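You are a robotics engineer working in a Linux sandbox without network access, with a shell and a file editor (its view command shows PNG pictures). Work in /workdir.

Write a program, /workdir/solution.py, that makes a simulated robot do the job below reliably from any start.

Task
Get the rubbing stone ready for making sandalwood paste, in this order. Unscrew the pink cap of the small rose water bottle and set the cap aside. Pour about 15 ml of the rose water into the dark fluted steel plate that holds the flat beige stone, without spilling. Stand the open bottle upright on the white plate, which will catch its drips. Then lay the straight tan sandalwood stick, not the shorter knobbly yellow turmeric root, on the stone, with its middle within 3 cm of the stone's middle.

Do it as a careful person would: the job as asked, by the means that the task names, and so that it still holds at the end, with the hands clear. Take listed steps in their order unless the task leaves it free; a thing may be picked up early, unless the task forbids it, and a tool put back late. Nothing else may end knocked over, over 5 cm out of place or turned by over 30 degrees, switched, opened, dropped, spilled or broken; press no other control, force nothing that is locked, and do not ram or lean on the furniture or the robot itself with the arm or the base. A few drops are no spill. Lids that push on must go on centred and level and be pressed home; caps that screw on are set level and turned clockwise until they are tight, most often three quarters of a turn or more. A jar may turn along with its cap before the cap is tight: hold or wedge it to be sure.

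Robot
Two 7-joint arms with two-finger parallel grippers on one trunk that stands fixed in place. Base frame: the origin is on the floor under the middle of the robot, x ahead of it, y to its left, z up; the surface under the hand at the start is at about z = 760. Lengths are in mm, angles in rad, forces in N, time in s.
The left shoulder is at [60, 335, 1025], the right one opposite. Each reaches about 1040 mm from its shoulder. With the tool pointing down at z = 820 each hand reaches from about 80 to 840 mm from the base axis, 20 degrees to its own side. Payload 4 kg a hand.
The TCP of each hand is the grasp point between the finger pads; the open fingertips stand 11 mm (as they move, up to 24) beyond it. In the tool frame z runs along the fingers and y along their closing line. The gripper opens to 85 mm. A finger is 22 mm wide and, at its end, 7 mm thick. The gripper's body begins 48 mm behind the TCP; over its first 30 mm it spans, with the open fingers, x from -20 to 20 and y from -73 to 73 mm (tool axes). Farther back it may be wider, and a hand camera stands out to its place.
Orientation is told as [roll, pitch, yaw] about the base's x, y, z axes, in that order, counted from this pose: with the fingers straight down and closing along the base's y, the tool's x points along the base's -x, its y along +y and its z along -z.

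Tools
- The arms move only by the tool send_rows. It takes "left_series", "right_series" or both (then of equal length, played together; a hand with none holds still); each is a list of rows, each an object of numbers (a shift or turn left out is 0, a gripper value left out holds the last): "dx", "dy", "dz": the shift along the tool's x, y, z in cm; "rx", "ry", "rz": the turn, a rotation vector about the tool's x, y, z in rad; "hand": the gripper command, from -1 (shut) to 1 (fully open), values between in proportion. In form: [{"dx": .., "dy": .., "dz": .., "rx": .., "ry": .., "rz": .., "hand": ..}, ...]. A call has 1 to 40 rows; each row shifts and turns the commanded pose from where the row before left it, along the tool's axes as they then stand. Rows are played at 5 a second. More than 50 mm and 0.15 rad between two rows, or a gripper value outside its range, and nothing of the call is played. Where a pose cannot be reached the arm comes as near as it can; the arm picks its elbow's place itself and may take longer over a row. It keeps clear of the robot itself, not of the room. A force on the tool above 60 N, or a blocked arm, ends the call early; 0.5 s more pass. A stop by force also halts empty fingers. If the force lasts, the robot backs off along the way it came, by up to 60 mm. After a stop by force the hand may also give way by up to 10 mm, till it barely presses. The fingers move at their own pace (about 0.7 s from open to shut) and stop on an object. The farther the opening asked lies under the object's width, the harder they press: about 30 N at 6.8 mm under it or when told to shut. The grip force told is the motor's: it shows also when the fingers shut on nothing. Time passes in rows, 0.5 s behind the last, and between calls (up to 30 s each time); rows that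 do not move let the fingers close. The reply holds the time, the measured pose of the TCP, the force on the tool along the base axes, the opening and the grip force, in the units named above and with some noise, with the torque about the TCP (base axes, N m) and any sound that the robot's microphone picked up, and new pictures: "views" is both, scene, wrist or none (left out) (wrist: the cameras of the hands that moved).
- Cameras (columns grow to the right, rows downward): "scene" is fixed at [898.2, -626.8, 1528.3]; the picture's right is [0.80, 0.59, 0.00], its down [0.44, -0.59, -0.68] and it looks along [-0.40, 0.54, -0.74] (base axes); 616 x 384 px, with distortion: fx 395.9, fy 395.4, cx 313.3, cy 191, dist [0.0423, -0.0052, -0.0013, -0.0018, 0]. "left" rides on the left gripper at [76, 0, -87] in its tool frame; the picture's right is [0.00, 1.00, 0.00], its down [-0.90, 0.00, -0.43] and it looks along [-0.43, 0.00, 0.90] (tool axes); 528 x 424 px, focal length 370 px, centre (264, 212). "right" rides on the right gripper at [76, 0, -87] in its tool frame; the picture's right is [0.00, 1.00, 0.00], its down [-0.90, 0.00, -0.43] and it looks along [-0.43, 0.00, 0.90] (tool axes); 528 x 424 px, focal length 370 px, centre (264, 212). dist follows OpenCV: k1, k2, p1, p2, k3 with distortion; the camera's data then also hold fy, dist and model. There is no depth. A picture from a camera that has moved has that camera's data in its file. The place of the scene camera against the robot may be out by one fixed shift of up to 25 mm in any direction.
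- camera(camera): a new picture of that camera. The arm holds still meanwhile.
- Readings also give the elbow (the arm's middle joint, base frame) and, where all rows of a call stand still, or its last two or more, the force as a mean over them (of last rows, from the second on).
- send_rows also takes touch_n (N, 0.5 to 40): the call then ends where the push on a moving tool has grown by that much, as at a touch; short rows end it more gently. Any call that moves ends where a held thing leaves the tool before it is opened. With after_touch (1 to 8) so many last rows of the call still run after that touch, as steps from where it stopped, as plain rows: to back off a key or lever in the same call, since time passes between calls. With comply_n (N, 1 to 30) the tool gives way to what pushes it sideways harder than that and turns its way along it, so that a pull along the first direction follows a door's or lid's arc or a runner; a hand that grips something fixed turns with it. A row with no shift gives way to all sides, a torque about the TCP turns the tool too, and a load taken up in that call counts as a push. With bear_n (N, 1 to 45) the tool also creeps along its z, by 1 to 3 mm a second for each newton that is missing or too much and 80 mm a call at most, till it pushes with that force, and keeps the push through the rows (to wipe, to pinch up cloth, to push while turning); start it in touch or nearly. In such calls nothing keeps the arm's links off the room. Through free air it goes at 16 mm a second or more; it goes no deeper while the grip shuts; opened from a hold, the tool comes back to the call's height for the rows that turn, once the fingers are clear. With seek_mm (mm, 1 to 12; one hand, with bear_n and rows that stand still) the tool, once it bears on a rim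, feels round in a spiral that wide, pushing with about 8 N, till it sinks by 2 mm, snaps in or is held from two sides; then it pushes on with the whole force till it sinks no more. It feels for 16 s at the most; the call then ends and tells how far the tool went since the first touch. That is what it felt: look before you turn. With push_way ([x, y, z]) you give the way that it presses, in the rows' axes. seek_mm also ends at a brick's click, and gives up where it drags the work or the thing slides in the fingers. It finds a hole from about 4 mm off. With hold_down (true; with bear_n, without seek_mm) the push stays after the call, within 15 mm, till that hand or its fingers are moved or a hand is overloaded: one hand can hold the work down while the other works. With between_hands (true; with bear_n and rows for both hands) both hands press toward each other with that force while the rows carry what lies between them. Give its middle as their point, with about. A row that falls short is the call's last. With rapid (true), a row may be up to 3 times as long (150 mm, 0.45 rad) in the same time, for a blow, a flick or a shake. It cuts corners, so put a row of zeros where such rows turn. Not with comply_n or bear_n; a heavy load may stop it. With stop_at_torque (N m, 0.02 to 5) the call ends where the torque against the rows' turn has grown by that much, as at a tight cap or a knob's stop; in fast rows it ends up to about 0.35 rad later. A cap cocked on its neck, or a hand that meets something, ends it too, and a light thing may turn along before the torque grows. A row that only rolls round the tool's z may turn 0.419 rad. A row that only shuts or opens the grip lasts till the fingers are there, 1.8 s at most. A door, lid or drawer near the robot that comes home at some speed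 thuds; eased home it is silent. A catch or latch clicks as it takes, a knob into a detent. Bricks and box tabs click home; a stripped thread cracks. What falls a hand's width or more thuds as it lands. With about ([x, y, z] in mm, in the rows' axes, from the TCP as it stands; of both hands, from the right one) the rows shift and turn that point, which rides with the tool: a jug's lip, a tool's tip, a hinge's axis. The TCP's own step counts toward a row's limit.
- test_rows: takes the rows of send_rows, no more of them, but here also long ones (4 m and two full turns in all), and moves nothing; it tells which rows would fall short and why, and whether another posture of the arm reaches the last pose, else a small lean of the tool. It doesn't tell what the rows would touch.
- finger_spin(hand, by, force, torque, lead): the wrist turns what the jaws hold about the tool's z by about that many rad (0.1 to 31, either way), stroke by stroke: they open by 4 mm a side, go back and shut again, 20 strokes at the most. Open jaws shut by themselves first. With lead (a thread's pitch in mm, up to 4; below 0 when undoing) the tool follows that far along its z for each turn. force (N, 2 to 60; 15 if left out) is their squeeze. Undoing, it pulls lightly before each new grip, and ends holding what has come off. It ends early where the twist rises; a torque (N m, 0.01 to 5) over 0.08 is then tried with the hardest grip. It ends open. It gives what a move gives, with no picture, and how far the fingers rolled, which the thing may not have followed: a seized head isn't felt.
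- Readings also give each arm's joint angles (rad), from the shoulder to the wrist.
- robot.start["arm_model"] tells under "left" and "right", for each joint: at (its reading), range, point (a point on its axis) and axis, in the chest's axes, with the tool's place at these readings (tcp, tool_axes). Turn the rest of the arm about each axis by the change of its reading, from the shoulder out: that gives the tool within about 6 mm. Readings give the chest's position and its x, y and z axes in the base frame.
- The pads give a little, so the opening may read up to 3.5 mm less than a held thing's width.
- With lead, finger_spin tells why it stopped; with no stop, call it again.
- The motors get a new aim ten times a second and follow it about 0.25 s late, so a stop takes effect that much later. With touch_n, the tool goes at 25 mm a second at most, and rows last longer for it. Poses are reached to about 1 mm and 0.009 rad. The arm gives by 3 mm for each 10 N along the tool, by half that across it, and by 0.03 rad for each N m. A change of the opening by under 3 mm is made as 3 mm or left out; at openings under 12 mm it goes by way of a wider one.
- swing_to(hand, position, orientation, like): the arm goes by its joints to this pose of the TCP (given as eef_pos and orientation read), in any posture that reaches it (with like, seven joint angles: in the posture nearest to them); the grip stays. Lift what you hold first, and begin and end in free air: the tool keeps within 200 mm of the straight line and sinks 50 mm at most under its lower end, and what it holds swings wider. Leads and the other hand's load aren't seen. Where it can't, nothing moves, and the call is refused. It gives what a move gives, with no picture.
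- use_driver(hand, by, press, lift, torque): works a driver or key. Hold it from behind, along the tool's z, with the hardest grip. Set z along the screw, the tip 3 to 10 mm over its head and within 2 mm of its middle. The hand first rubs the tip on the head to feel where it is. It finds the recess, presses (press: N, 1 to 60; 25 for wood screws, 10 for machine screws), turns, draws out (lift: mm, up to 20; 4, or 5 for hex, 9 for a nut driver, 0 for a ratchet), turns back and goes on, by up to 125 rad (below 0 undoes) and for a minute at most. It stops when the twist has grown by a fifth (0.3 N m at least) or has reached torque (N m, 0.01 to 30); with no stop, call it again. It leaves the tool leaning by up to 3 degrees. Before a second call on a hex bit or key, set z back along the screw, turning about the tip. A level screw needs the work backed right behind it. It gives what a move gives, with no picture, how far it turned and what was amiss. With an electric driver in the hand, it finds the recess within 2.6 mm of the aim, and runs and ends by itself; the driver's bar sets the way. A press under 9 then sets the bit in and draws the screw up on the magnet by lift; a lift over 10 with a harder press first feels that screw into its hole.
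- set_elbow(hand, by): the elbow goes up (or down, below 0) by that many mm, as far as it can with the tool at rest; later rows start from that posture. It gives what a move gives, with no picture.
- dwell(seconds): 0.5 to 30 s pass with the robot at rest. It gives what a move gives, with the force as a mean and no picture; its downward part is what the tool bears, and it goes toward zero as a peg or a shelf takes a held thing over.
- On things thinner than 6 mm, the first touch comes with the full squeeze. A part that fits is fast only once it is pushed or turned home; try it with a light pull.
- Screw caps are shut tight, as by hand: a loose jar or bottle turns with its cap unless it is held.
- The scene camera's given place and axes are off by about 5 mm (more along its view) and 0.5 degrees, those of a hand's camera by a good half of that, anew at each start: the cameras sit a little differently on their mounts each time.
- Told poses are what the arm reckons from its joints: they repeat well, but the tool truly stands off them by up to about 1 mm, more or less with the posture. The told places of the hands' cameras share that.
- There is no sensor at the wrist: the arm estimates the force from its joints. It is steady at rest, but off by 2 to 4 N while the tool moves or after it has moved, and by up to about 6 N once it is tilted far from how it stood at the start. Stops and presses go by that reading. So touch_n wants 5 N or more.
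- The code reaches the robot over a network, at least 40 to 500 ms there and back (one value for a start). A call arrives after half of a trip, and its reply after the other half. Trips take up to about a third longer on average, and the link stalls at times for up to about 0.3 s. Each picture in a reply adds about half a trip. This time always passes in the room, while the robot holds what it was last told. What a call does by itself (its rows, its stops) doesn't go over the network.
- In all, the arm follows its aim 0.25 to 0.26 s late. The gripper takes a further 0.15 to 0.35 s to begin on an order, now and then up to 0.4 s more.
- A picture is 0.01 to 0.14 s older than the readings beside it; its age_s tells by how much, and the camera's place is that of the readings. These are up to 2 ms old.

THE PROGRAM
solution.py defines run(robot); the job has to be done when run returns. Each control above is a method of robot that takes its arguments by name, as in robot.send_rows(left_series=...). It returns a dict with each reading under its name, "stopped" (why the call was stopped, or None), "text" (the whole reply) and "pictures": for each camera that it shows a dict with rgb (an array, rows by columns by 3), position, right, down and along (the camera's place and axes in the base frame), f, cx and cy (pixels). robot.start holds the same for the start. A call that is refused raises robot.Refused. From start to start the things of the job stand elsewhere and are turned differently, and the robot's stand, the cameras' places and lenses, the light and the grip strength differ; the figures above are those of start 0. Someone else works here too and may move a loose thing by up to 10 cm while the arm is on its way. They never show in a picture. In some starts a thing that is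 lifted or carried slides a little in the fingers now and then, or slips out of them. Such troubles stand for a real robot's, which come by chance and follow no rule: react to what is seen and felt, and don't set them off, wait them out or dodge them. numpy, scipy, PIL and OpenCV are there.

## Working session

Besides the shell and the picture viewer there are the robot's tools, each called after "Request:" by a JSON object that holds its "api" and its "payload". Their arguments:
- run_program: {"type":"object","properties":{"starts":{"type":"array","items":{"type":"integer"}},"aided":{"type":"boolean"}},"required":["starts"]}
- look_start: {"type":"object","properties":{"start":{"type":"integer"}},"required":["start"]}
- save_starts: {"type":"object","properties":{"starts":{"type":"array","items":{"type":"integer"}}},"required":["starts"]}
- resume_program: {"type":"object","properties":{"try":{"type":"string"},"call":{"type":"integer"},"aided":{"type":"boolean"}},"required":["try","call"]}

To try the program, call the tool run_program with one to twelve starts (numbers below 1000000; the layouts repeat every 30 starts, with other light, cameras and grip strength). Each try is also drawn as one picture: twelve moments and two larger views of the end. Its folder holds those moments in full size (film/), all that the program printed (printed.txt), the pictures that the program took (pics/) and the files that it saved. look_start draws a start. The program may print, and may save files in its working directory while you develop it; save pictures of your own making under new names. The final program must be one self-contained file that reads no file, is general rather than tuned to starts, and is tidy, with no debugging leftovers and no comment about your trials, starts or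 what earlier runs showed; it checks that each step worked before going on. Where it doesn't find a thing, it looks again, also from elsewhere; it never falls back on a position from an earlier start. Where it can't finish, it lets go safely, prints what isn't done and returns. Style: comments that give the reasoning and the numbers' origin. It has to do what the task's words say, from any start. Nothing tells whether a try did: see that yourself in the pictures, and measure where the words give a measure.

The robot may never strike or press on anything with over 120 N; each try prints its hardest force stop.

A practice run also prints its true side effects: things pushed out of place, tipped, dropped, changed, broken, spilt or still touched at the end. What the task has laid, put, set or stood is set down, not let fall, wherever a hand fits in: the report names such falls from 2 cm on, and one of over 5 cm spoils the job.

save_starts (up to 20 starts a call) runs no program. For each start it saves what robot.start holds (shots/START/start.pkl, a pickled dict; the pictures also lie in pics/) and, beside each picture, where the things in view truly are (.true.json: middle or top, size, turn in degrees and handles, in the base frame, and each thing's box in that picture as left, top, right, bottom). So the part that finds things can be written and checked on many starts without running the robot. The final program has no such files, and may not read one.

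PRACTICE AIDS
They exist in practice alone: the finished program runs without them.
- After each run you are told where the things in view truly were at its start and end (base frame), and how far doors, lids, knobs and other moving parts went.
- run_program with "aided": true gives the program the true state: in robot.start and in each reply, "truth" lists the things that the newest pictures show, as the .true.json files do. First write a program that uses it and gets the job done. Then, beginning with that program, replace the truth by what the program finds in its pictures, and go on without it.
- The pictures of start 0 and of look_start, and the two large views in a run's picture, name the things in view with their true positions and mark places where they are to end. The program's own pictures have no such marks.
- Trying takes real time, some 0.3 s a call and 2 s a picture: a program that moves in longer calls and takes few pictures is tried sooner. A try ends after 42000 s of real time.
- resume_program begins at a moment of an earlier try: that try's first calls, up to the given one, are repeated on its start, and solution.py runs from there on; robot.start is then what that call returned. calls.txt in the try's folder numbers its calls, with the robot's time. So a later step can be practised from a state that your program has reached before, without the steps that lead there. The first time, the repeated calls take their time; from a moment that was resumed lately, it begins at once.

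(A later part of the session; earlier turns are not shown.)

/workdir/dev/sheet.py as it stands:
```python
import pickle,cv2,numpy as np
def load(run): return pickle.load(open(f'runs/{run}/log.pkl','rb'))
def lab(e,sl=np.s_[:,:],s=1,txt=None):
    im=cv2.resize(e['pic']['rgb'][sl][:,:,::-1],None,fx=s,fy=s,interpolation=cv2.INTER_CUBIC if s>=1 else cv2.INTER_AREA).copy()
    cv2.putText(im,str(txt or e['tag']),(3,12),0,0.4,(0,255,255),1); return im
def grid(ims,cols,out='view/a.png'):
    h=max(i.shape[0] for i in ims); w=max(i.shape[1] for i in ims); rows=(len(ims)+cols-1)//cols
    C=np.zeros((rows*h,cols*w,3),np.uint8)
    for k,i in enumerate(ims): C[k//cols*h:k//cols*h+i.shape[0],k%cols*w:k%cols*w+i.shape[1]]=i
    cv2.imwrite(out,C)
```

```bash
cd /workdir && cat src/e_job.py; cat dev/build.sh dev/trace.py dev/show.py; ls; ls tries 2>/dev/null
```

```text
# ---------------------------------------------------------------- the job

WANTED_ML = 15.0
ML_PER_MM = np.pi * WATER_R ** 2 / 1000

# The side grasp. At 64 mm the pads are on the straight part and the camera sees the water
# over the label. A dip of 14 degrees keeps the gripper's body 27 mm off the table.
GRASP_H, GRASP_DIP = 64.0, rad(14)
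CARRY_H = 42.0   # clears the plates (22 mm) and small bowls, even after a slide in the jaws

# Outer corners of the gripper around the bottle, and of its camera, in the tool frame.
GRIPPER = np.array([(x, side * y, z) for side in (1, -1) for xs, y, z in (
    ((-11, 11), 28, 22), ((-11, 11), 36, 0), ((-16, 16), 51, -27), ((-20, 20), 70, -70),
    ((-57,), 22, -78), ((-57,), 22, -115), ((88,), 14, -87)) for x in xs], float)
CAMERA_AXES = np.column_stack([[0, 1, 0], [-np.cos(CAMERA_TILT), 0, -np.sin(CAMERA_TILT)],
                               [-np.sin(CAMERA_TILT), 0, np.cos(CAMERA_TILT)]])

# Places to look at, which together cover the table within reach.
TABLE_PLACES = [(470, 170), (740, 130), (470, -170), (740, -150), (560, 0), (600, 380), (860, 0)]

POUR_AHEAD = 0.0
POUR_CLEAR = STEEL_H + 8


class Slipped(Exception):
    """The bottle has left the jaws."""


def onset(level):
    """The tilt at which water of that level stands at the lip, from the bottle's shape."""
    return rad(81.7 + 0.25 * (50 - level))


class Job:
    def __init__(self, robot):
        self.robot = robot
        self.left, self.right = Arm(robot, "left"), Arm(robot, "right")
        self.bottle = self.steel = self.white = None   # where they were last seen
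        self.ring = None                               # the bottle in the hand, see fit_ring
        self.ring_shift = None
        self.poured = 0.0

    # ---- finding things

    def survey(self):
        left, right = self.left, self.right
        for arm in (left, right):
            arm.go([440, 260 * arm.side, 1120], opening=85)
            arm.unwind()
        left.park()
        self.white = right.search("the white plate", find_white_plate,
                                  [(470, -230), (560, -60), (620, -330), (470, 100)])
        right.park()
        self.steel = left.search("the steel plate", find_steel_plate, TABLE_PLACES[1:] + TABLE_PLACES[:1])
        self.find_bottle(CAP_TOP)

    def find_bottle(self, top):
        def finder(view):
            return find_pink(view, TABLE + RING_H - 1.5, TABLE + top)
        self.bottle = self.left.search("the bottle", finder, [(500, 70)] + TABLE_PLACES)
        self.left.park()

    # ---- holding the bottle

    def facing(self, place):
        """The azimuth from which the right hand comes at a place from the side.

        Turning the hand inward lets the wrist stay 560 mm or so from the shoulder, where
        the elbow is neither folded shut nor down on the table.
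        """
        short = max(0.0, 560 - apart(place, self.right.shoulder))
        return np.clip(self.right.bearing(place) + rad(27 + 0.23 * short), rad(30), rad(110))

    def turn_right_wrist_up(self):
        """Side grasps need the wrist bent the other way, which only a joint move gets to."""
        for p in ([450, -200, 1050], [480, -250, 1100], [400, -250, 1080]):
            axes = aim(rad(75), rad(25))
            angles = Rotation.from_matrix(axes @ TOOL_DOWN.T).as_euler("xyz")
            try:
                self.right.note(self.robot.swing_to(hand="right", position=p, orientation=angles.tolist(),
                                                    like=[0, 0.7, 0, 1.9, 1.3, -1.2, -0.4]))
                return
            except self.robot.Refused:
                self.right.move(self.right.p + [30, 30, 10])
        raise Trouble("the right arm cannot take up its side posture")

    def close_in(self, top):
        """Bring the open jaws round the bottle, looking at each stage since it may be moved."""
        right = self.right
        for back, high, dip in ((150, 165, rad(25)), (90, 92, GRASP_DIP), (55, 15, GRASP_DIP),
                                (3, 0, GRASP_DIP)):
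            azimuth = self.facing(self.bottle)
            pose = at(self.bottle, TABLE + GRASP_H + high) - back * heading(azimuth), aim(azimuth, dip)
            if high > 50:
                right.go(*pose, opening=85)
            elif not right.move(*pose, step=10, touch_n=8):
                return False
            seen = find_pink(right.look(), TABLE + RING_H - 1.5, TABLE + top, self.bottle)
            if seen is None:
                return None
            moved, self.bottle = apart(seen, self.bottle), seen
            if moved > (25 if high > 100 else 8):
                return False
        return True

    def back_off(self):
        """Draw the open right hand away from the bottle, then up over its top."""
        right = self.right
        if right.p[2] < TABLE + 130:
            right.move(right.p - 55 * heading(azimuth_of(right.axes[:, 2])) + 15 * UP, step=15)
        right.go(at(right.p, max(right.p[2], TABLE + 230)))

    def grasp_bottle(self, top=CAP_TOP):
        right = self.right
        for _ in range(5):
            arrived = self.close_in(top)
            if arrived and abs(right.grip(0) - 2 * BOTTLE_R) < 4.5:
                return
            right.grip(85)
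            self.back_off()
            if arrived is None:
                right.go([400, -380, 1050], aim(rad(75), rad(25)))
                self.find_bottle(top)
        raise Trouble("the bottle could not be grasped")

    def holds_bottle(self):
        return 15 < self.right.width < 2 * BOTTLE_R + 5

    def check_ring(self):
        """Look how the bottle sits in the jaws now. Gives the picture."""
        for _ in range(2):
            view = self.right.look()
            ring = fit_ring(view)
            if ring is not None and self.holds_bottle():
                # Across the picture the fit is good to 0.1 mm. If nothing moved there, the
                # old fit is kept, so that its noise in depth drops out of the level's change.
                if self.ring is None or np.hypot(*(ring - self.ring)[:2]) > 0.3:
                    self.ring = ring
                return view
        raise Slipped

    def in_hand(self):
        """The bottle's foot and axes (z its own, x away from the hand) in the tool frame."""
        axis = CAMERA_AXES @ ring_axis(self.ring[3])
        side = np.array([0.0, -1.0, 0.0])
        ring = CAMERA + CAMERA_AXES @ self.ring[:3] + self.ring_shift
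        return ring - RING_H * axis, np.column_stack([np.cross(side, axis), side, axis])

    def underside(self, axes):
        """How far the lowest point of bottle and gripper lies under the TCP."""
        foot, frame = self.in_hand()
        body = np.vstack([circle(h * UP, BOTTLE_R, 16) for h in (0, 84)]) @ frame.T + foot
        return -(np.vstack([body, GRIPPER]) @ axes[2]).min()

    def bottle_pose(self, place, facing, clear, tilt=0.0, toward=None):
        """The tool pose with the mouth over a place and everything 'clear' above the table."""
        foot, frame = self.in_hand()
        tip = turn(heading((facing if toward is None else toward) + np.pi / 2), tilt)
        axes = tip @ turn(UP, facing) @ frame.T
        mouth = axes @ (foot + BOTTLE_H * frame[:, 2])
        return at(place - mouth, TABLE + clear + self.underside(axes)), axes

    def carry(self, pose, rest=1):
        """Move the open bottle gently, never lower than at the two ends of the way."""
        right = self.right
        clear = min(right.p[2] - self.underside(right.axes), pose[0][2] - self.underside(pose[1]))
        poses = [(at(p, max(p[2], clear + self.underside(axes))), axes)
                 for p, axes in right.line(*pose, step=24, swing=0.08, ease=True)]
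        self.play_holding(poses + [pose] * rest)

    def play_holding(self, poses):
        if not self.right.play(poses):
            if not self.holds_bottle() or self.right.stopped:
                raise Slipped
            raise Trouble("the bottle cannot be brought where it is needed")

    def lift(self):
        right = self.right
        self.carry((at(right.p, TABLE + CARRY_H + self.underside(right.axes)), right.axes))
        self.check_ring()

    def put_down(self, place, floor):
        """Stand the held bottle on a floor of that height. The jaws stay shut."""
        facing = self.facing(place)
        self.carry(self.bottle_pose(place, facing, CARRY_H))
        self.check_ring()
        self.carry(self.bottle_pose(place, facing, floor + 22))
        self.check_ring()
        p, axes = self.bottle_pose(place, facing, floor)
        self.carry((p + 14 * UP, axes))
        self.right.lower(p[2])

    def regrip_if_needed(self):
        """After a slide the pads near the bottle's shoulder, or the water is out of sight."""
        foot, frame = self.in_hand()
        slid = -foot @ frame[:, 2] - GRASP_H
        pitched = np.arcsin(-frame[2, 2]) - GRASP_DIP
        if abs(slid) < 7 and abs(pitched) < rad(5):
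            return
        print(f"The bottle has slid by {slid:.0f} mm and {np.degrees(pitched):.0f} degrees: taking it anew.")
        self.put_down(self.bottle, 0)
        right = self.right
        right.grip(60)
        azimuth = self.facing(self.bottle)
        right.move(at(self.bottle, TABLE + GRASP_H) - 3 * heading(azimuth), aim(azimuth, GRASP_DIP), step=8)
        right.grip(0)
        self.check_ring()
        self.lift()

    # ---- the cap

    def locate_cap(self):
        """The cap's place to about 1 mm, for unscrewing it on its own axis.

        Two pictures half a turn apart have the camera's mounting error with opposite signs.
        Their mean is the place, and half their difference corrects that camera from now on.
        """
        left = self.left
        bearing = left.bearing(self.bottle)
        left.go(at(self.bottle, TABLE + 290), aim(bearing, rad(90)), opening=55)
        seen = []
        for yaw in (-np.pi / 2, np.pi / 2):
            left.go(left.p, aim(bearing, rad(90)))
            left.go(at(self.bottle, TABLE + 225), aim(bearing + yaw, rad(90)))
            seen.append(find_pink(left.look(), TABLE + RING_H - 1.5, TABLE + CAP_TOP, self.bottle, 20))
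        if seen[0] is not None and seen[1] is not None:
            self.bottle = (seen[0] + seen[1]) / 2
            left.camera_shift = left.camera_shift + left.axes.T @ (self.bottle - seen[1])
        left.go(at(self.bottle, TABLE + 190), aim(bearing, rad(90)), opening=44)

    def unscrew_cap(self):
        left = self.left
        self.locate_cap()
        for attempt in range(4):
            # The fingertips end 3 mm above the cap's lower edge, clear of the ring.
            left.move(at(self.bottle, TABLE + CAP_TOP - CAP_H + 3 + FINGERTIP), step=10, touch_n=10)
            if abs(left.grip(0) - 2 * CAP_R) > 4:
                raise Trouble("the cap is not between the left fingers")
            for _ in range(3):
                reply = left.note(self.robot.finger_spin(hand="left", by=-12, force=40, torque=1.5, lead=-3))
                if "come off" in reply["text"]:
                    left.move(left.p + 40 * UP, step=10, touch_n=12)
                    if left.p[2] > TABLE + CAP_TOP + 35:
                        self.check_open()
                        return
            left.grip(44)
            left.go(at(self.bottle, TABLE + 190))
            left.unwind()
        raise Trouble("the cap did not come off")

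    def check_open(self):
        """See the bare neck. The bottle still stands where it was measured from above,
        which ties the right camera's readings of the ring to the right hand."""
        right = self.right
        right.grip(0)
        self.check_ring()
        ring = right.axes.T @ (at(self.bottle, TABLE + RING_H) - right.p)
        self.ring_shift = ring - CAMERA - CAMERA_AXES @ self.ring[:3]

    def free_spot(self):
        """Bare table for the cap, on the left and away from where the bottle will go."""
        for middle in ((480, 400), (620, 420), (450, 520)):
            middle = at(middle, TABLE)
            view = self.left.look_at(middle, 400)
            points, tones, seen = view.plan(TABLE, middle, 240, 4.0)
            room = 4 * ndimage.distance_transform_edt(np.pad(is_bare(tones) & seen, 1))[1:-1, 1:-1]
            good = room > 55
            for place, keep in ((self.bottle, 180), (self.station(), 200)):
                good &= np.linalg.norm(points - at(place, TABLE), axis=2) > keep
            good &= np.linalg.norm(points - at(self.left.shoulder, TABLE), axis=2) < 620
            if good.any():
                cost = np.linalg.norm(points - middle, axis=2) - 2 * np.minimum(room, 100)
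                return points[good][np.argmin(cost[good])]
        raise Trouble("there is no free place for the cap")

    def open_bottle(self):
        self.survey()
        self.spot = self.free_spot()
        self.left.park()
        self.turn_right_wrist_up()
        self.grasp_bottle()
        self.unscrew_cap()

    def set_cap_aside(self):
        left = self.left
        left.unwind()
        left.move(at(self.spot, left.p[2]), aim(left.bearing(self.spot), rad(90)), step=25)
        left.move(at(self.spot, TABLE + 55), step=25)
        left.lower(TABLE + FINGERTIP + 3)
        left.grip(50)
        left.go(at(self.spot, TABLE + 130))
        if find_pink(left.look(), TABLE, TABLE + CAP_H, self.spot, 30) is None:
            raise Trouble("the cap is not where it was put")

    # ---- pouring

    def station(self):
        """Where the level is read: short of the steel plate, with bare table behind."""
        return at(self.steel + [-215, -20, 0], TABLE)

    def measure_level(self):
        """The height of the water in the bottle."""
        for attempt, tilts in enumerate(((0, 22), (8, 28), (-6, 14))):
            place = self.station() + [-25 * attempt, -30 * attempt, 0]
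            self.regrip_if_needed()
            evidence = []
            for tilt in tilts:
                # A second at rest lets the water settle.
                self.carry(self.bottle_pose(place, rad(70), CARRY_H, rad(tilt)), rest=6)
                view = self.check_ring()
                evidence.append(level_evidence(view, self.ring))
            level = read_level(evidence)
            if level is not None:
                return level
        raise Trouble("the water level cannot be seen")

    def watch_steel_plate(self):
        """The left hand looks from beyond the plate's left, out of the right arm's way."""
        def finder(view):
            return find_steel_plate(view, self.steel)
        self.left.move(*camera_pose(at(self.steel + [-150, 210, 0], TABLE + 390), rad(-50), rad(58)), opening=85)
        seen = finder(self.left.look())
        if seen is None:
            seen = self.left.search("the steel plate", find_steel_plate, [self.steel] + TABLE_PLACES)
            self.left.park()
        moved, self.steel = apart(seen, self.steel), seen
        return moved

    def pour_pose(self, tilt):
        """The bottle tips mostly by a roll of the wrist, as the plate is too far for a nod.

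        Facing 70 degrees off the way of the pour slopes the hand down at the bottle, which
        lifts its knuckles over the rim and lets the mouth come down to about 55 mm.
        """
        toward = self.right.bearing(self.steel) - rad(75)
        clear = np.interp(tilt, rad([55, 70]), [CARRY_H, POUR_CLEAR])
        return self.bottle_pose(self.steel + POUR_AHEAD * heading(toward), toward + rad(70), clear, tilt, toward)

    def dose(self, level, tilt):
        """Tip the bottle over the plate to that tilt for a fixed time, and back."""
        ready = onset(level) - rad(7)
        self.watch_steel_plate()
        for _ in range(4):
            self.carry(self.pour_pose(rad(50)))
            self.check_ring()
            self.play_holding([self.pour_pose(t) for t in np.linspace(rad(50), ready, 12)])
            self.check_ring()
            if self.watch_steel_plate() < 12:
                break
        self.carry(self.pour_pose(ready))
        # One call, so that the network has no say in how long the water runs.
        tilts = np.r_[np.linspace(ready, tilt, 13), np.full(19, tilt), np.linspace(tilt, ready - rad(8), 8)]
        self.play_holding([self.pour_pose(t) for t in tilts])
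        # The last drop gets time to fall while the mouth is still over the plate.
        self.carry(self.pour_pose(rad(50)), rest=6)
        self.check_ring()

    def pour(self):
        self.lift()
        full = level = self.measure_level()
        lead = rad(2.75)
        for count in range(6):
            missing = WANTED_ML - self.poured
            if missing < 1.5:
                return
            fall = missing * (0.88 if count == 0 else 1.0) / ML_PER_MM
            tilt = onset(level) + lead + rad(fall / 3.3)
            self.dose(level, tilt)
            before, level = level, self.measure_level()
            self.poured = (full - level) * ML_PER_MM
            print(f"Tilted to {np.degrees(tilt):.1f} degrees: level {before:.1f} -> {level:.1f} mm, "
                  f"{self.poured:.1f} ml poured.")
            lead += 0.7 * rad((fall - (before - level)) / 3.3)
        raise Trouble(f"only {self.poured:.0f} ml came out")

    # ---- standing the bottle on the white plate

    def stand_bottle(self):
        right = self.right
        self.left.park()
        for _ in range(4):
            facing = self.facing(self.white)
            self.carry(self.bottle_pose(self.white - 110 * heading(facing), facing, CARRY_H + 30, rad(15)))
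            seen = find_white_plate(self.check_ring(), self.white, 100)
            if seen is None:
                self.white = self.left.search("the white plate", find_white_plate, [self.white] + TABLE_PLACES)
                self.left.park()
                continue
            self.white = seen
            self.put_down(self.white, WHITE_FLOOR)
            seen = find_white_plate(self.check_ring(), self.white, 60)
            if seen is not None and apart(seen, self.white) < 25:
                break
            self.lift()
        else:
            raise Trouble("the bottle could not be brought onto the white plate")
        right.grip(85)
        right.move(right.p - 55 * heading(facing) + 15 * UP, step=15)
        right.move(right.p - 35 * heading(facing) + 65 * UP)
        z = TABLE + WHITE_FLOOR + RING_H
        stands = find_pink(right.look(), z - 1.5, z + 1.5, self.white, 45, 0.6)
        self.back_off()
        right.go([400, -400, 1080], aim(rad(75), rad(25)))
        if stands is None:
            raise Trouble("the bottle does not stand on the white plate")

    # ---- the stick

    def stick_grasp(self, stick, azimuth, stone, shift):
        """Jaws across the stick, as steep as the arm can be both here and at the stone."""
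        for dip in rad(np.arange(85, 29, -5)):
            axes = aim(azimuth, dip)
            # The pads' lowest corner (they are 22 mm wide) stays 2.5 mm above the stick's foot.
            high = 2.5 + FINGERTIP * np.sin(dip) + 11 * np.cos(dip)
            p = stick + high * UP + (shift - (high - STICK_H / 2) / np.tan(dip)) * heading(azimuth)
            there = stone + p - stick + 40 * UP, aim(self.left.bearing(stone), dip)
            if self.left.reaches(p, axes) and self.left.reaches(p + 50 * UP, axes) and self.left.reaches(*there):
                break
        return p, axes, dip

    def locate_stone(self):
        left = self.left
        for _ in range(2):
            view = left.look_at(self.steel, 300, left.bearing(self.steel))
            plate = find_steel_plate(view, self.steel)
            stone = None if plate is None else find_stone(view, plate)
            if stone is not None:
                self.steel = plate
                return stone, view
            self.steel = left.search("the steel plate", find_steel_plate, [self.steel] + TABLE_PLACES)
        raise Trouble("the stone was not found")

    def pick_stick(self, stick, azimuth, stone, shift):
        """Gives the stick's middle in the tool frame and the tool's dip, or None."""
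        left = self.left
        for back in (110, 45):
            p, axes, dip = self.stick_grasp(stick, azimuth, stone, shift)
            # Fingers 31 mm apart pass the 19 mm stick and still fit in beside a bowl.
            left.go(p - back * unit(axes[:, 2] - 0.5 * UP), axes, opening=50 if back > 50 else 31)
            seen = find_stick(left.look(), stick[2], stick)
            if seen is not None:
                moved = apart(seen[0], stick)
                stick, azimuth = seen
            if back > 50 and seen is None or seen is not None and moved > 15:
                return None
        p, axes, dip = self.stick_grasp(stick, azimuth, stone, shift)
        left.move(p + 25 * UP, axes, step=15)
        left.move(p, step=5, touch_n=8)
        if left.p[2] < p[2] + 5 and 11 < left.grip(0) < 25:
            middle = left.axes.T @ (stick - left.p) * [1, 0, 1]
            left.move(left.p + 45 * UP, step=12)
            if left.width > 11:
                return middle, dip
        left.grip(31)
        left.move(left.p + 60 * UP)
        return None

    def place_stick(self, middle, dip, stone):
        left = self.left
        axes = aim(left.bearing(stone), dip)
        for _ in range(3):
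            p = stone - axes @ middle
            left.move(p + 30 * UP, axes, step=22)
            if left.width < 11:
                return
            plate = find_steel_plate(left.look(), self.steel)
            if plate is None or apart(plate, self.steel) < 10:
                break
            stone, self.steel = stone + plate - self.steel, plate
        left.lower(p[2])
        left.grip(36)
        left.move(left.p + 60 * UP, step=15)

    def lay_stick(self):
        left = self.left
        stick = None
        for shift in (0, 0, -15, 15, 0, -15, 15):
            stone, view = self.locate_stone()
            found = find_stick(view, stone[2], stone)
            if found is not None and apart(found[0], stone) < 18:
                print(f"The stick lies {apart(found[0], stone):.0f} mm from the stone's middle.")
                return
            if found is None or apart(found[0], self.steel) > STEEL_R:
                places = TABLE_PLACES[1:] + TABLE_PLACES[:1] if stick is None else [stick] + TABLE_PLACES
                found = left.search("the sandalwood stick", lambda v: find_stick(v, TABLE), places)
            stick, azimuth = found
            held = self.pick_stick(stick, azimuth, stone, shift)
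            if held is not None:
                self.place_stick(*held, stone)
        raise Trouble("the stick could not be laid on the stone")

    def let_go(self):
        pass


def run(robot):
    job = Job(robot)
    steps = [("unscrew the cap", job.open_bottle),
             ("set the cap aside", job.set_cap_aside),
             ("pour 15 ml into the steel plate", job.pour),
             ("stand the bottle on the white plate", job.stand_bottle),
             ("lay the stick on the stone", job.lay_stick)]
    for number, (_, step) in enumerate(steps):
        try:
            step()
        except (Trouble, Slipped, robot.Refused) as error:
            job.let_go()
            print(f"Stopped: {error!r}. Not done: " + "; ".join(name for name, _ in steps[number:]) + ".")
            return
    job.left.park()
    print("Done.")
#!/bin/bash
# usage: build.sh [extra dev files...]; no args = the plain solution
cd /workdir; cat src/a_head.py src/b_see.py src/c_level.py src/d_arm.py src/e_job.py "$@" > solution.py; python3 -m py_compile solution.py && wc -l solution.py


# ======== development tracing (not part of the solution)
import pickle, sys, traceback
np.set_printoptions(precision=1, suppress=True, linewidth=200)
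_LOG=[]; _dbg=open('dbg.txt','w'); _T=[0]
def dbg(*a): print(*a,file=_dbg,flush=True)
def _who():
    f=sys._getframe(2); names=[]
    while f:
        if isinstance(f.f_locals.get('self'),Job) and not f.f_code.co_name.startswith('_'): names.append(f.f_code.co_name)
        f=f.f_back
    return '/'.join(names[::-1][-3:])
_note=Arm.note
def _n(self,reply):
    _T[0]=reply.get('time',0); self._r=reply; return _note(self,reply)
Arm.note=_n
_play=Arm.play
def _p(self,poses,opening=None,**o):
    ok=_play(self,poses,opening,**o); r=self._r
    extra=[l[:200] for l in r['text'].split('\n') if not l.startswith(('left_','right_','chest','time')) and l.strip() and 'joints allow' not in l]
    dbg('%6.1f'%_T[0],self.name[0],_who(),'ok' if ok else 'NO',self.p,'e',self.p-poses[-1][0],'w',self.width,'F',r[self.name+'_ft_force'],'q',np.array(r[self.name+'_joint angles']),extra or '')
    return ok
Arm.play=_p
class _Spy:
    def __init__(s,robot): s._r=robot
    def __getattr__(s,k): return getattr(s._r,k)
    def camera(s,camera):
        r=s._r.camera(camera=camera); who=_who(); _LOG.append(dict(tag=who,hand=camera,pic=r['pictures'][camera],truth=r.get('truth'),t=_T[0])); dbg('       pic',len(_LOG)-1,camera,who); return r
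    def finger_spin(s,**k):
        r=s._r.finger_spin(**k); dbg('       spin',r['text'].split('\n')[-3:]); return r
def _wrap(name):
    f=globals()[name]
    def g(*a,**k):
        r=f(*a,**k); dbg('         ',name,'->',(r*[1,1,1,57.3] if name=='fit_ring' and r is not None else r)); return r
    globals()[name]=g
for _k in ('find_pink','find_white_plate','find_steel_plate','find_stone','find_stick','fit_ring','read_level'): _wrap(_k)
_run=run
def run(robot):
    try: _run(_Spy(robot))
    except Exception: traceback.print_exc(file=sys.stdout)
    finally: pickle.dump(_LOG,open('log.pkl','wb'))
import sys; sys.path.insert(0,'dev')
from sheet import *
run=sys.argv[1]; L=load(run); s=float(sys.argv[2]); cols=int(sys.argv[3])
idx=eval(sys.argv[4]) if len(sys.argv)>4 else range(len(L))
grid([lab(L[i],s=s,txt=f"{i} {L[i]['hand'][0]} {L[i]['tag'].split('/')[-2:]}") for i in idx if i<len(L)],cols)
__pycache__
dev
pics
runs
shots
solution.py
src
start0
view
```

```bash
cd /workdir && ls runs; ls runs/019*; cat runs/019_start1/dbg.txt | cut -c1-260 | tail -40; cat runs/019_start1/printed.txt
```

```text
002_start0
003_start0
004_start0
005_start0
006_start0
007_start0
008_start0
009_start0
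010_start2
011_start1
011_start10
011_start11
011_start3
011_start5
011_start6
011_start7
011_start9
012_start0
013_start0
014_start0
015_start0
016_start0
017_start0
018_start0
019_start1
019_start11
019_start19
019_start8
runs/019_start1:
calls.txt
dbg.txt
film
film.png
log.pkl
pics
printed.txt
solution.py

runs/019_start11:
calls.txt
dbg.txt
film
film.png
log.pkl
pics
printed.txt
solution.py

runs/019_start19:
calls.txt
dbg.txt
film
film.png
log.pkl
pics
printed.txt
solution.py

runs/019_start8:
calls.txt
dbg.txt
film
film.png
log.pkl
pics
printed.txt
solution.py
  38.8 r open_bottle/grasp_bottle/close_in ok [555.7  32.1 990.5] e [0.4 0.8 1.5] w 85.3 F [-1.4, 0.1, 1.4] q [ 0.2  0.6 -0.1  1.9  1.4 -0.9 -0.7] 
       pic 4 right open_bottle/grasp_bottle/close_in
          find_pink -> [607.  172.3 760. ]
  40.5 r open_bottle/grasp_bottle/close_in ok [576.4  87.2 915. ] e [ 0.4 -0.6 -1. ] w 85.3 F [-1.3, 0.1, 1.5] q [ 0.2  0.9 -0.1  1.9  1.  -1.1 -0.2] 
       pic 5 right open_bottle/grasp_bottle/close_in
          find_pink -> [606.7 172.1 760. ]
  44.9 r open_bottle/grasp_bottle/close_in ok [587.4 120.5 839.6] e [-0.3 -0.   0.6] w 85.3 F [-0.6, -1.5, 1.5] q [ 0.3  1.1 -0.1  1.8  0.9 -1.1 -0.2] 
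       pic 6 right open_bottle/grasp_bottle/close_in
          find_pink -> [605.3 168.9 760. ]
  48.0 r open_bottle/grasp_bottle/close_in ok [605.2 166.6 824.2] e [1.  0.5 0.2] w 85.3 F [-1.5, 0.2, 2.1] q [ 0.4  1.2 -0.1  1.6  0.9 -1.  -0.2] 
       pic 7 right open_bottle/grasp_bottle/close_in
          find_pink -> [605.9 169.9 760. ]
  49.7 r open_bottle/grasp_bottle ok [605.  166.5 824.1] e [-0.2 -0.1 -0.1] w 41.2 F [-1.2, 0.2, 1.9] q [ 0.4  1.2 -0.1  1.6  0.9 -1.  -0.2] 
  52.5 l open_bottle/unscrew_cap/locate_cap ok [ 605.9  169.3 1049.3] e [ 0.  -0.6 -0.7] w 55.2 F [-0.6, -2.8, -0.3] q [ 0.6  0.7  0.8  0.9 -0.5  1.7  0.3] 
  53.5 l open_bottle/unscrew_cap/locate_cap ok [ 605.7  169.2 1049.3] e [-0.2 -0.1  0. ] w 55.2 F [-0.8, -3.1, -0.3] q [ 0.6  0.7  0.8  0.9 -0.5  1.6  0.3] 
  57.1 l open_bottle/unscrew_cap/locate_cap ok [606.3 169.5 984.8] e [ 0.4 -0.4 -0.2] w 55.2 F [0.6, 0.3, 2.7] q [ 0.5  0.7  0.5  1.1 -0.3  1.4  1.8] 
       pic 8 left open_bottle/unscrew_cap/locate_cap
          find_pink -> [605.7 174.2 760. ]
  61.0 l open_bottle/unscrew_cap/locate_cap ok [606.  170.  984.7] e [-0.3  0.5 -0.1] w 55.2 F [-0.4, -1.6, 0.9] q [ 0.7  0.7  0.8  1.1 -0.5  1.5  0.4] 
  64.9 l open_bottle/unscrew_cap/locate_cap ok [605.8 169.6 984.9] e [-0.1 -0.3 -0.1] w 55.2 F [-0.2, 0.4, 0.3] q [ 0.8  0.9  1.2  1.1 -0.8  1.6 -1.1] 
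       pic 9 left open_bottle/unscrew_cap/locate_cap
          find_pink -> [611.6 174.2 760. ]
  68.8 l open_bottle/unscrew_cap/locate_cap ok [608.6 174.6 949.9] e [-0.   0.4 -0.1] w 44.3 F [0.6, 0.9, 1.2] q [ 0.7  0.8  0.8  1.2 -0.5  1.4  0.4] 
  71.8 l open_bottle/unscrew_cap ok [609.1 174.4 894.7] e [ 0.5  0.2 -0.3] w 44.3 F [1.3, 0.7, 3.7] q [ 0.7  0.8  0.8  1.3 -0.6  1.3  0.4] 
  73.6 l open_bottle/unscrew_cap ok [609.  174.1 894.9] e [-0.1 -0.3  0.2] w 26.5 F [1.0, -0.2, 3.8] q [ 0.7  0.8  0.8  1.3 -0.6  1.3  0.4] 
       spin ['fingers rolled: -6.632', 'strokes: 3', 'stopped: it has come off its thread and is still held']
 103.0 l open_bottle/unscrew_cap ok [607.1 173.6 943.9] e [ 0.1 -0.2  0.1] w 26.5 F [-2.7, -1.3, -1.9] q [ 0.8  0.9  1.2  1.2 -0.8  1.5 -2.9] 
 103.9 r open_bottle/unscrew_cap/check_open ok [604.7 166.5 824.4] e [-0.3  0.   0.3] w 41.2 F [-0.8, 0.6, 1.7] q [ 0.4  1.2 -0.1  1.6  0.9 -1.  -0.2] 
       pic 10 right unscrew_cap/check_open/check_ring
          fit_ring -> [ 2.3 -4.2 91.2 39.5]
 107.1 l set_cap_aside ok [607.4 174.1 944. ] e [0.3 0.5 0.1] w 26.5 F [3.8, -1.1, 0.9] q [-0.2  1.  -1.2  1.1  0.9  1.5 -1.1] 
 110.1 l set_cap_aside ok [483.7 400.  944. ] e [-0.3  0.   0. ] w 26.0 F [-0.7, -1.2, 0.1] q [-0.9  0.8 -1.4  1.7  0.9  1.4 -0.8] 
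 112.2 l set_cap_aside ok [484.1 399.5 814.7] e [ 0.1 -0.5 -0.3] w 26.0 F [0.6, -0.4, 0.1] q [-0.9  1.  -1.2  1.9  1.1  1.1 -0.9] 
 113.6 l set_cap_aside ok [484.  399.7 800.4] e [-0.1  0.2  0.4] w 26.0 F [0.0, 0.2, 0.0] q [-0.9  1.  -1.2  1.9  1.1  1.1 -1. ] 
 116.0 l set_cap_aside NO [484.5 400.1 784. ] e [0.5 0.4 5. ] w 26.0 F [-0.9, -0.3, 1.6] q [-0.8  1.1 -1.2  1.9  1.1  1.1 -1. ] ["stopped in row 9 (left hand): the force on the tool changed by as much as was asked; the commanded pose now lies on the row's line
 117.4 l set_cap_aside ok [484.5 400.1 784. ] e [0. 0. 0.] w 50.0 F [-0.7, -0.2, 1.2] q [-0.8  1.1 -1.2  1.9  1.1  1.1 -1. ] 
 119.1 l set_cap_aside ok [484.  399.1 890.2] e [ 0.  -0.9  0.2] w 50.0 F [0.0, -0.8, -1.3] q [-0.9  0.9 -1.3  1.8  0.9  1.3 -0.8] 
       pic 11 left set_cap_aside
          find_pink -> [485.2 401.1 760. ]
 120.6 r lift/carry/play_holding NO [605.1 167.3 869.1] e [0.4 0.8 2.6] w 30.0 F [-0.7, 0.8, 3.1] q [ 0.4  1.1 -0.1  1.7  0.9 -1.  -0.2] ['stopped in row 4 (right hand): the held thing left the tool; the commanded pose is now the measured one']
Stopped: Slipped(). Not done: pour 15 ml into the steel plate; stand the bottle on the white plate; lay the stick on the stone.
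```

```bash
cd /workdir && cat dev/kin.py; cat dev/sheet.py; cat runs/019_start11/dbg.txt | grep ' l ' | cut -c1-230
```

```text
import numpy as np, pickle
from scipy.spatial.transform import Rotation as Rot
R0=np.diag([-1.,1,-1])
def unit(v): v=np.asarray(v,float); return v/np.linalg.norm(v)
def rot(axis,a): return Rot.from_rotvec(unit(axis)*a).as_matrix()
def side_R(az,dip):
    z=np.array([np.cos(az)*np.cos(dip),np.sin(az)*np.cos(dip),-np.sin(dip)])
    x=np.array([np.cos(az)*np.sin(dip),np.sin(az)*np.sin(dip),np.cos(dip)])
    return np.column_stack([x,np.cross(z,x),z])
def down_R(yaw): return rot([0,0,1],yaw)@R0
class Model:
    def __init__(s,start,hand):
        m=start['arm_model'][hand]; c=np.array(start['chest position']); A=np.array(start['chest axes']).T
        s.at=np.array(m['at']); s.rng=np.array(m['range']); s.pt=np.array(m['point'])@A.T+c; s.ax=np.array(m['axis'])@A.T
        s.ax/=np.linalg.norm(s.ax,axis=1)[:,None]
        s.tcp=A@np.array(m['tcp'])+c; s.R=Rot.from_matrix(A@np.array(m['tool_axes']).T).as_matrix()
    def fk(s,q):
        R=np.eye(3); t=np.zeros(3); pts=[];axs=[]
        Rs=Rot.from_rotvec(s.ax*(np.asarray(q)-s.at)[:,None]).as_matrix()
        for i in range(7):
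            pts.append(R@s.pt[i]+t); axs.append(R@s.ax[i])
            t=t+R@(s.pt[i]-Rs[i]@s.pt[i]); R=R@Rs[i]
        return R@s.tcp+t,R@s.R,np.array(pts),np.array(axs)
    def ik(s,p,R,q,n=60,margin=0.05,ref=None):
        q=np.array(q,float)
        for i in range(n):
            pp,RR,pts,axs=s.fk(q)
            e=np.r_[(p-pp)/300,Rot.from_matrix(R@RR.T).as_rotvec()]
            if np.linalg.norm(e)<1e-3 and (ref is None or i>20): break
            J=np.vstack([np.cross(axs,pp-pts).T/300,axs.T])
            Ji=J.T@np.linalg.inv(J@J.T+1e-3*np.eye(6))
            d=Ji@e
            if ref is not None and i<20: d+=(np.eye(7)-Ji@J)@(ref-q)*0.3
            d*=min(1,0.4/np.abs(d).max())
            q=np.clip(q+d,s.rng[:,0]+margin,s.rng[:,1]-margin)
        return q,np.linalg.norm(e)
import pickle,cv2,numpy as np
def load(run): return pickle.load(open(f'runs/{run}/log.pkl','rb'))
def lab(e,sl=np.s_[:,:],s=1,txt=None):
    im=cv2.resize(e['pic']['rgb'][sl][:,:,::-1],None,fx=s,fy=s,interpolation=cv2.INTER_CUBIC if s>=1 else cv2.INTER_AREA).copy()
    cv2.putText(im,str(txt or e['tag']),(3,12),0,0.4,(0,255,255),1); return im
def grid(ims,cols,out='view/a.png'):
    h=max(i.shape[0] for i in ims); w=max(i.shape[1] for i in ims); rows=(len(ims)+cols-1)//cols
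    C=np.zeros((rows*h,cols*w,3),np.uint8)
    for k,i in enumerate(ims): C[k//cols*h:k//cols*h+i.shape[0],k%cols*w:k%cols*w+i.shape[1]]=i
    cv2.imwrite(out,C)
   1.2 l open_bottle/survey ok [ 440.2  259.9 1120.7] e [ 0.2 -0.1  0.7] w 85.3 F [-0.3, 0.1, 0.0] q [-0.6  0.3 -1.2  1.4  0.3  1.6  2.6] 
   4.2 l open_bottle/survey ok [ 440.5  259.9 1120.2] e [ 0.3  0.  -0.5] w 85.3 F [-0.2, 0.3, 0.5] q [ 0.9  0.2  1.   1.4 -0.2  1.6  0.5] 
  11.4 l open_bottle/survey ok [ 419.8  380.2 1100.2] e [-0.2  0.2  0.2] w 85.3 F [0.1, -0.5, -0.6] q [ 0.9 -0.3  0.9  1.9  0.2  1.1 -0.1] 
  18.9 l open_bottle/survey ok [ 709.1  130.  1137.7] e [ 0.3  0.  -1.1] w 85.3 F [0.6, -0.5, -1.5] q [ 0.7  0.7  0.8  0.8 -0.5  1.4 -0.1] 
  21.8 l open_bottle/survey/find_bottle ok [ 468.8   70.5 1137.9] e [ 0.   0.5 -0.9] w 85.3 F [1.1, 0.6, -0.7] q [ 1.6  0.2  1.1  1.5  0.1  1.1 -0.6] 
  25.0 l open_bottle/survey/find_bottle ok [ 419.9  379.5 1099.3] e [-0.1 -0.5 -0.7] w 85.3 F [0.0, -0.4, -1.8] q [ 1.4 -0.5  1.   1.9  0.6  1.3 -0.5] 
  26.2 l open_bottle/free_spot ok [ 448.9  399.4 1049.3] e [ 0.1 -0.6  0.5] w 85.3 F [0.3, 0.0, -1.6] q [ 1.5 -0.6  1.1  2.   0.8  1.  -0.6] 
  28.1 l open_bottle ok [ 420.1  380.4 1099.9] e [ 0.1  0.4 -0.1] w 85.3 F [0.3, -0.5, -1.6] q [ 1.4 -0.5  1.   1.9  0.6  1.3 -0.5] 
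  53.9 l open_bottle/unscrew_cap/locate_cap ok [ 523.    70.5 1050.7] e [1.3 0.4 0.7] w 55.2 F [-0.4, -0.1, -1.2] q [ 3.1 -0.8  1.8  1.1  0.8  1.7 -0.5] 
  54.9 l open_bottle/unscrew_cap/locate_cap ok [ 522.2   70.2 1050.4] e [-0.8 -0.3 -0.3] w 55.2 F [0.0, -0.4, -0.8] q [ 3.1 -0.9  1.7  1.1  0.9  1.7 -0.5] 
  58.6 l open_bottle/unscrew_cap/locate_cap ok [521.7  70.4 984.6] e [-0.   0.3 -0.4] w 55.2 F [-0.4, -1.3, 0.8] q [ 3.  -1.1  1.5  1.3  1.1  1.8  0.8] 
  62.6 l open_bottle/unscrew_cap/locate_cap ok [521.9  70.6 985. ] e [0.2 0.2 0.4] w 55.2 F [1.0, 0.1, 0.7] q [ 3.  -0.9  1.8  1.3  0.9  1.6 -0.6] 
  66.2 l open_bottle/unscrew_cap/locate_cap ok [521.9  70.3 984.9] e [ 0.2  0.2 -0.1] w 55.2 F [-0.4, -0.3, 0.1] q [ 3.1 -0.8  2.   1.3  0.7  1.5 -2.1] 
  70.2 l open_bottle/unscrew_cap/locate_cap ok [521.9  69.9 949.7] e [-0.7 -0.5 -0.3] w 44.3 F [0.1, 0.2, 1.3] q [ 3.  -1.   1.7  1.4  1.   1.6 -0.7] 
  73.2 l open_bottle/unscrew_cap ok [522.4  70.2 895. ] e [-0.2 -0.2  0. ] w 44.3 F [-0.6, 0.8, 1.3] q [ 3.  -1.1  1.7  1.4  1.1  1.5 -0.7] 
  75.0 l open_bottle/unscrew_cap ok [522.9  70.6 895.4] e [0.5 0.4 0.4] w 26.5 F [0.8, 1.9, 1.9] q [ 3.  -1.1  1.7  1.4  1.1  1.5 -0.7] 
 102.6 l open_bottle/unscrew_cap ok [521.8  72.7 943.4] e [ 0.   0.2 -0.1] w 26.5 F [-0.6, -0.4, -0.5] q [ 3.1 -0.9  2.   1.4  0.8  1.4 -2.6] 
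 106.8 l set_cap_aside ok [521.9  72.4 943.8] e [ 0.1 -0.3  0.4] w 26.5 F [0.4, -0.7, 0.8] q [ 3.  -1.1  1.5  1.4  1.1  1.7 -0.2] 
 110.5 l set_cap_aside ok [481.  411.6 943.8] e [ 1.  -0.4  0. ] w 26.5 F [-0.1, -1.9, -0.1] q [ 2.1 -1.   1.5  1.8  1.   1.6 -0.9] 
 112.6 l set_cap_aside ok [480.3 411.8 814.6] e [ 0.3 -0.2 -0.4] w 26.5 F [-0.8, -0.5, 2.2] q [ 2.1 -1.2  1.6  1.9  1.3  1.4 -1.1] 
 114.0 l set_cap_aside ok [479.9 412.2 800.3] e [-0.4  0.4  0.3] w 26.5 F [-1.5, -0.6, 1.6] q [ 2.2 -1.2  1.7  1.9  1.3  1.4 -1.1] 
 116.6 l set_cap_aside NO [480.8 412.3 784.1] e [0.9 0.1 5.1] w 26.5 F [-1.6, -0.5, 1.5] q [ 2.2 -1.3  1.7  1.9  1.3  1.4 -1.1] ["stopped in row 9 (left hand): the force on the tool changed by as much as was asked; the commanded p
 117.8 l set_cap_aside ok [480.8 412.4 784. ] e [ 0.   0.1 -0.1] w 50.4 F [-1.4, -0.4, 0.8] q [ 2.2 -1.3  1.7  1.9  1.3  1.4 -1.1] 
 119.5 l set_cap_aside ok [479.9 411.7 890.1] e [-0.1 -0.3  0.1] w 50.4 F [0.2, -0.1, -0.5] q [ 2.1 -1.1  1.5  1.8  1.1  1.5 -1. ] 
 133.1 l pour/dose/watch_steel_plate ok [ 650.4  433.5 1038.7] e [-0.1  1.2 -0.4] w 85.3 F [1.1, 1.4, -3.0] q [ 2.  -1.6  1.   1.5  1.1  1.3  0.5] 
 144.4 l pour/dose/watch_steel_plate ok [ 644.9  434.  1039.9] e [-0.1 -0.3  0.8] w 85.3 F [0.6, 1.0, -3.0] q [ 2.  -1.6  1.   1.5  1.1  1.3  0.5] 
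 184.7 l pour/dose/watch_steel_plate ok [ 644.4  435.3 1038.5] e [-0.2  0.8 -0.6] w 85.3 F [0.9, 0.6, -2.9] q [ 2.  -1.6  1.   1.5  1.1  1.3  0.5] 
 195.1 l pour/dose/watch_steel_plate ok [ 645.2  433.8 1039.6] e [ 0.2 -0.6  0.5] w 85.3 F [0.7, 1.2, -3.5] q [ 2.  -1.6  1.   1.5  1.1  1.3  0.5] 
 221.8 l stand_bottle ok [ 419.5  380.5 1100.3] e [-0.5  0.5  0.3] w 85.3 F [0.7, -0.3, -0.6] q [ 1.6 -0.7  1.   1.9  0.8  1.4 -0.7] 
 250.5 l lay_stick/locate_stone ok [742.9 251.6 948.9] e [-0.1 -1.   0.1] w 85.3 F [0.4, -0.5, -1.7] q [ 2.7 -1.   1.8  1.3  1.3  1.1 -0.7] 
 253.3 l lay_stick ok [ 708.8  130.5 1140.2] e [0.  0.5 1.4] w 85.3 F [0.8, 0.6, -1.2] q [ 3.1 -0.8  1.8  0.8  1.2  1.6 -0.7] 
 255.3 l lay_stick/pick_stick NO [ 723.8  123.8 1089. ] e [-51.   37.3 194.1] w 50.4 F [0.7, 0.7, -1.4] q [ 3.1 -1.   1.7  0.8  1.3  1.6 -0.8] ['left hand out of reach, approached as far as the arm can: row 2 (row 2: joint 1 at it
 256.2 l lay_stick/pick_stick NO [ 727.7  122.  1074.7] e [-47.1  35.5 179.8] w 50.4 F [0.9, 0.6, -1.2] q [ 3.1 -1.   1.7  0.9  1.3  1.6 -0.8] ['left hand out of reach, approached as far as the arm can: row 1 (row 1: joint 1 at it
```

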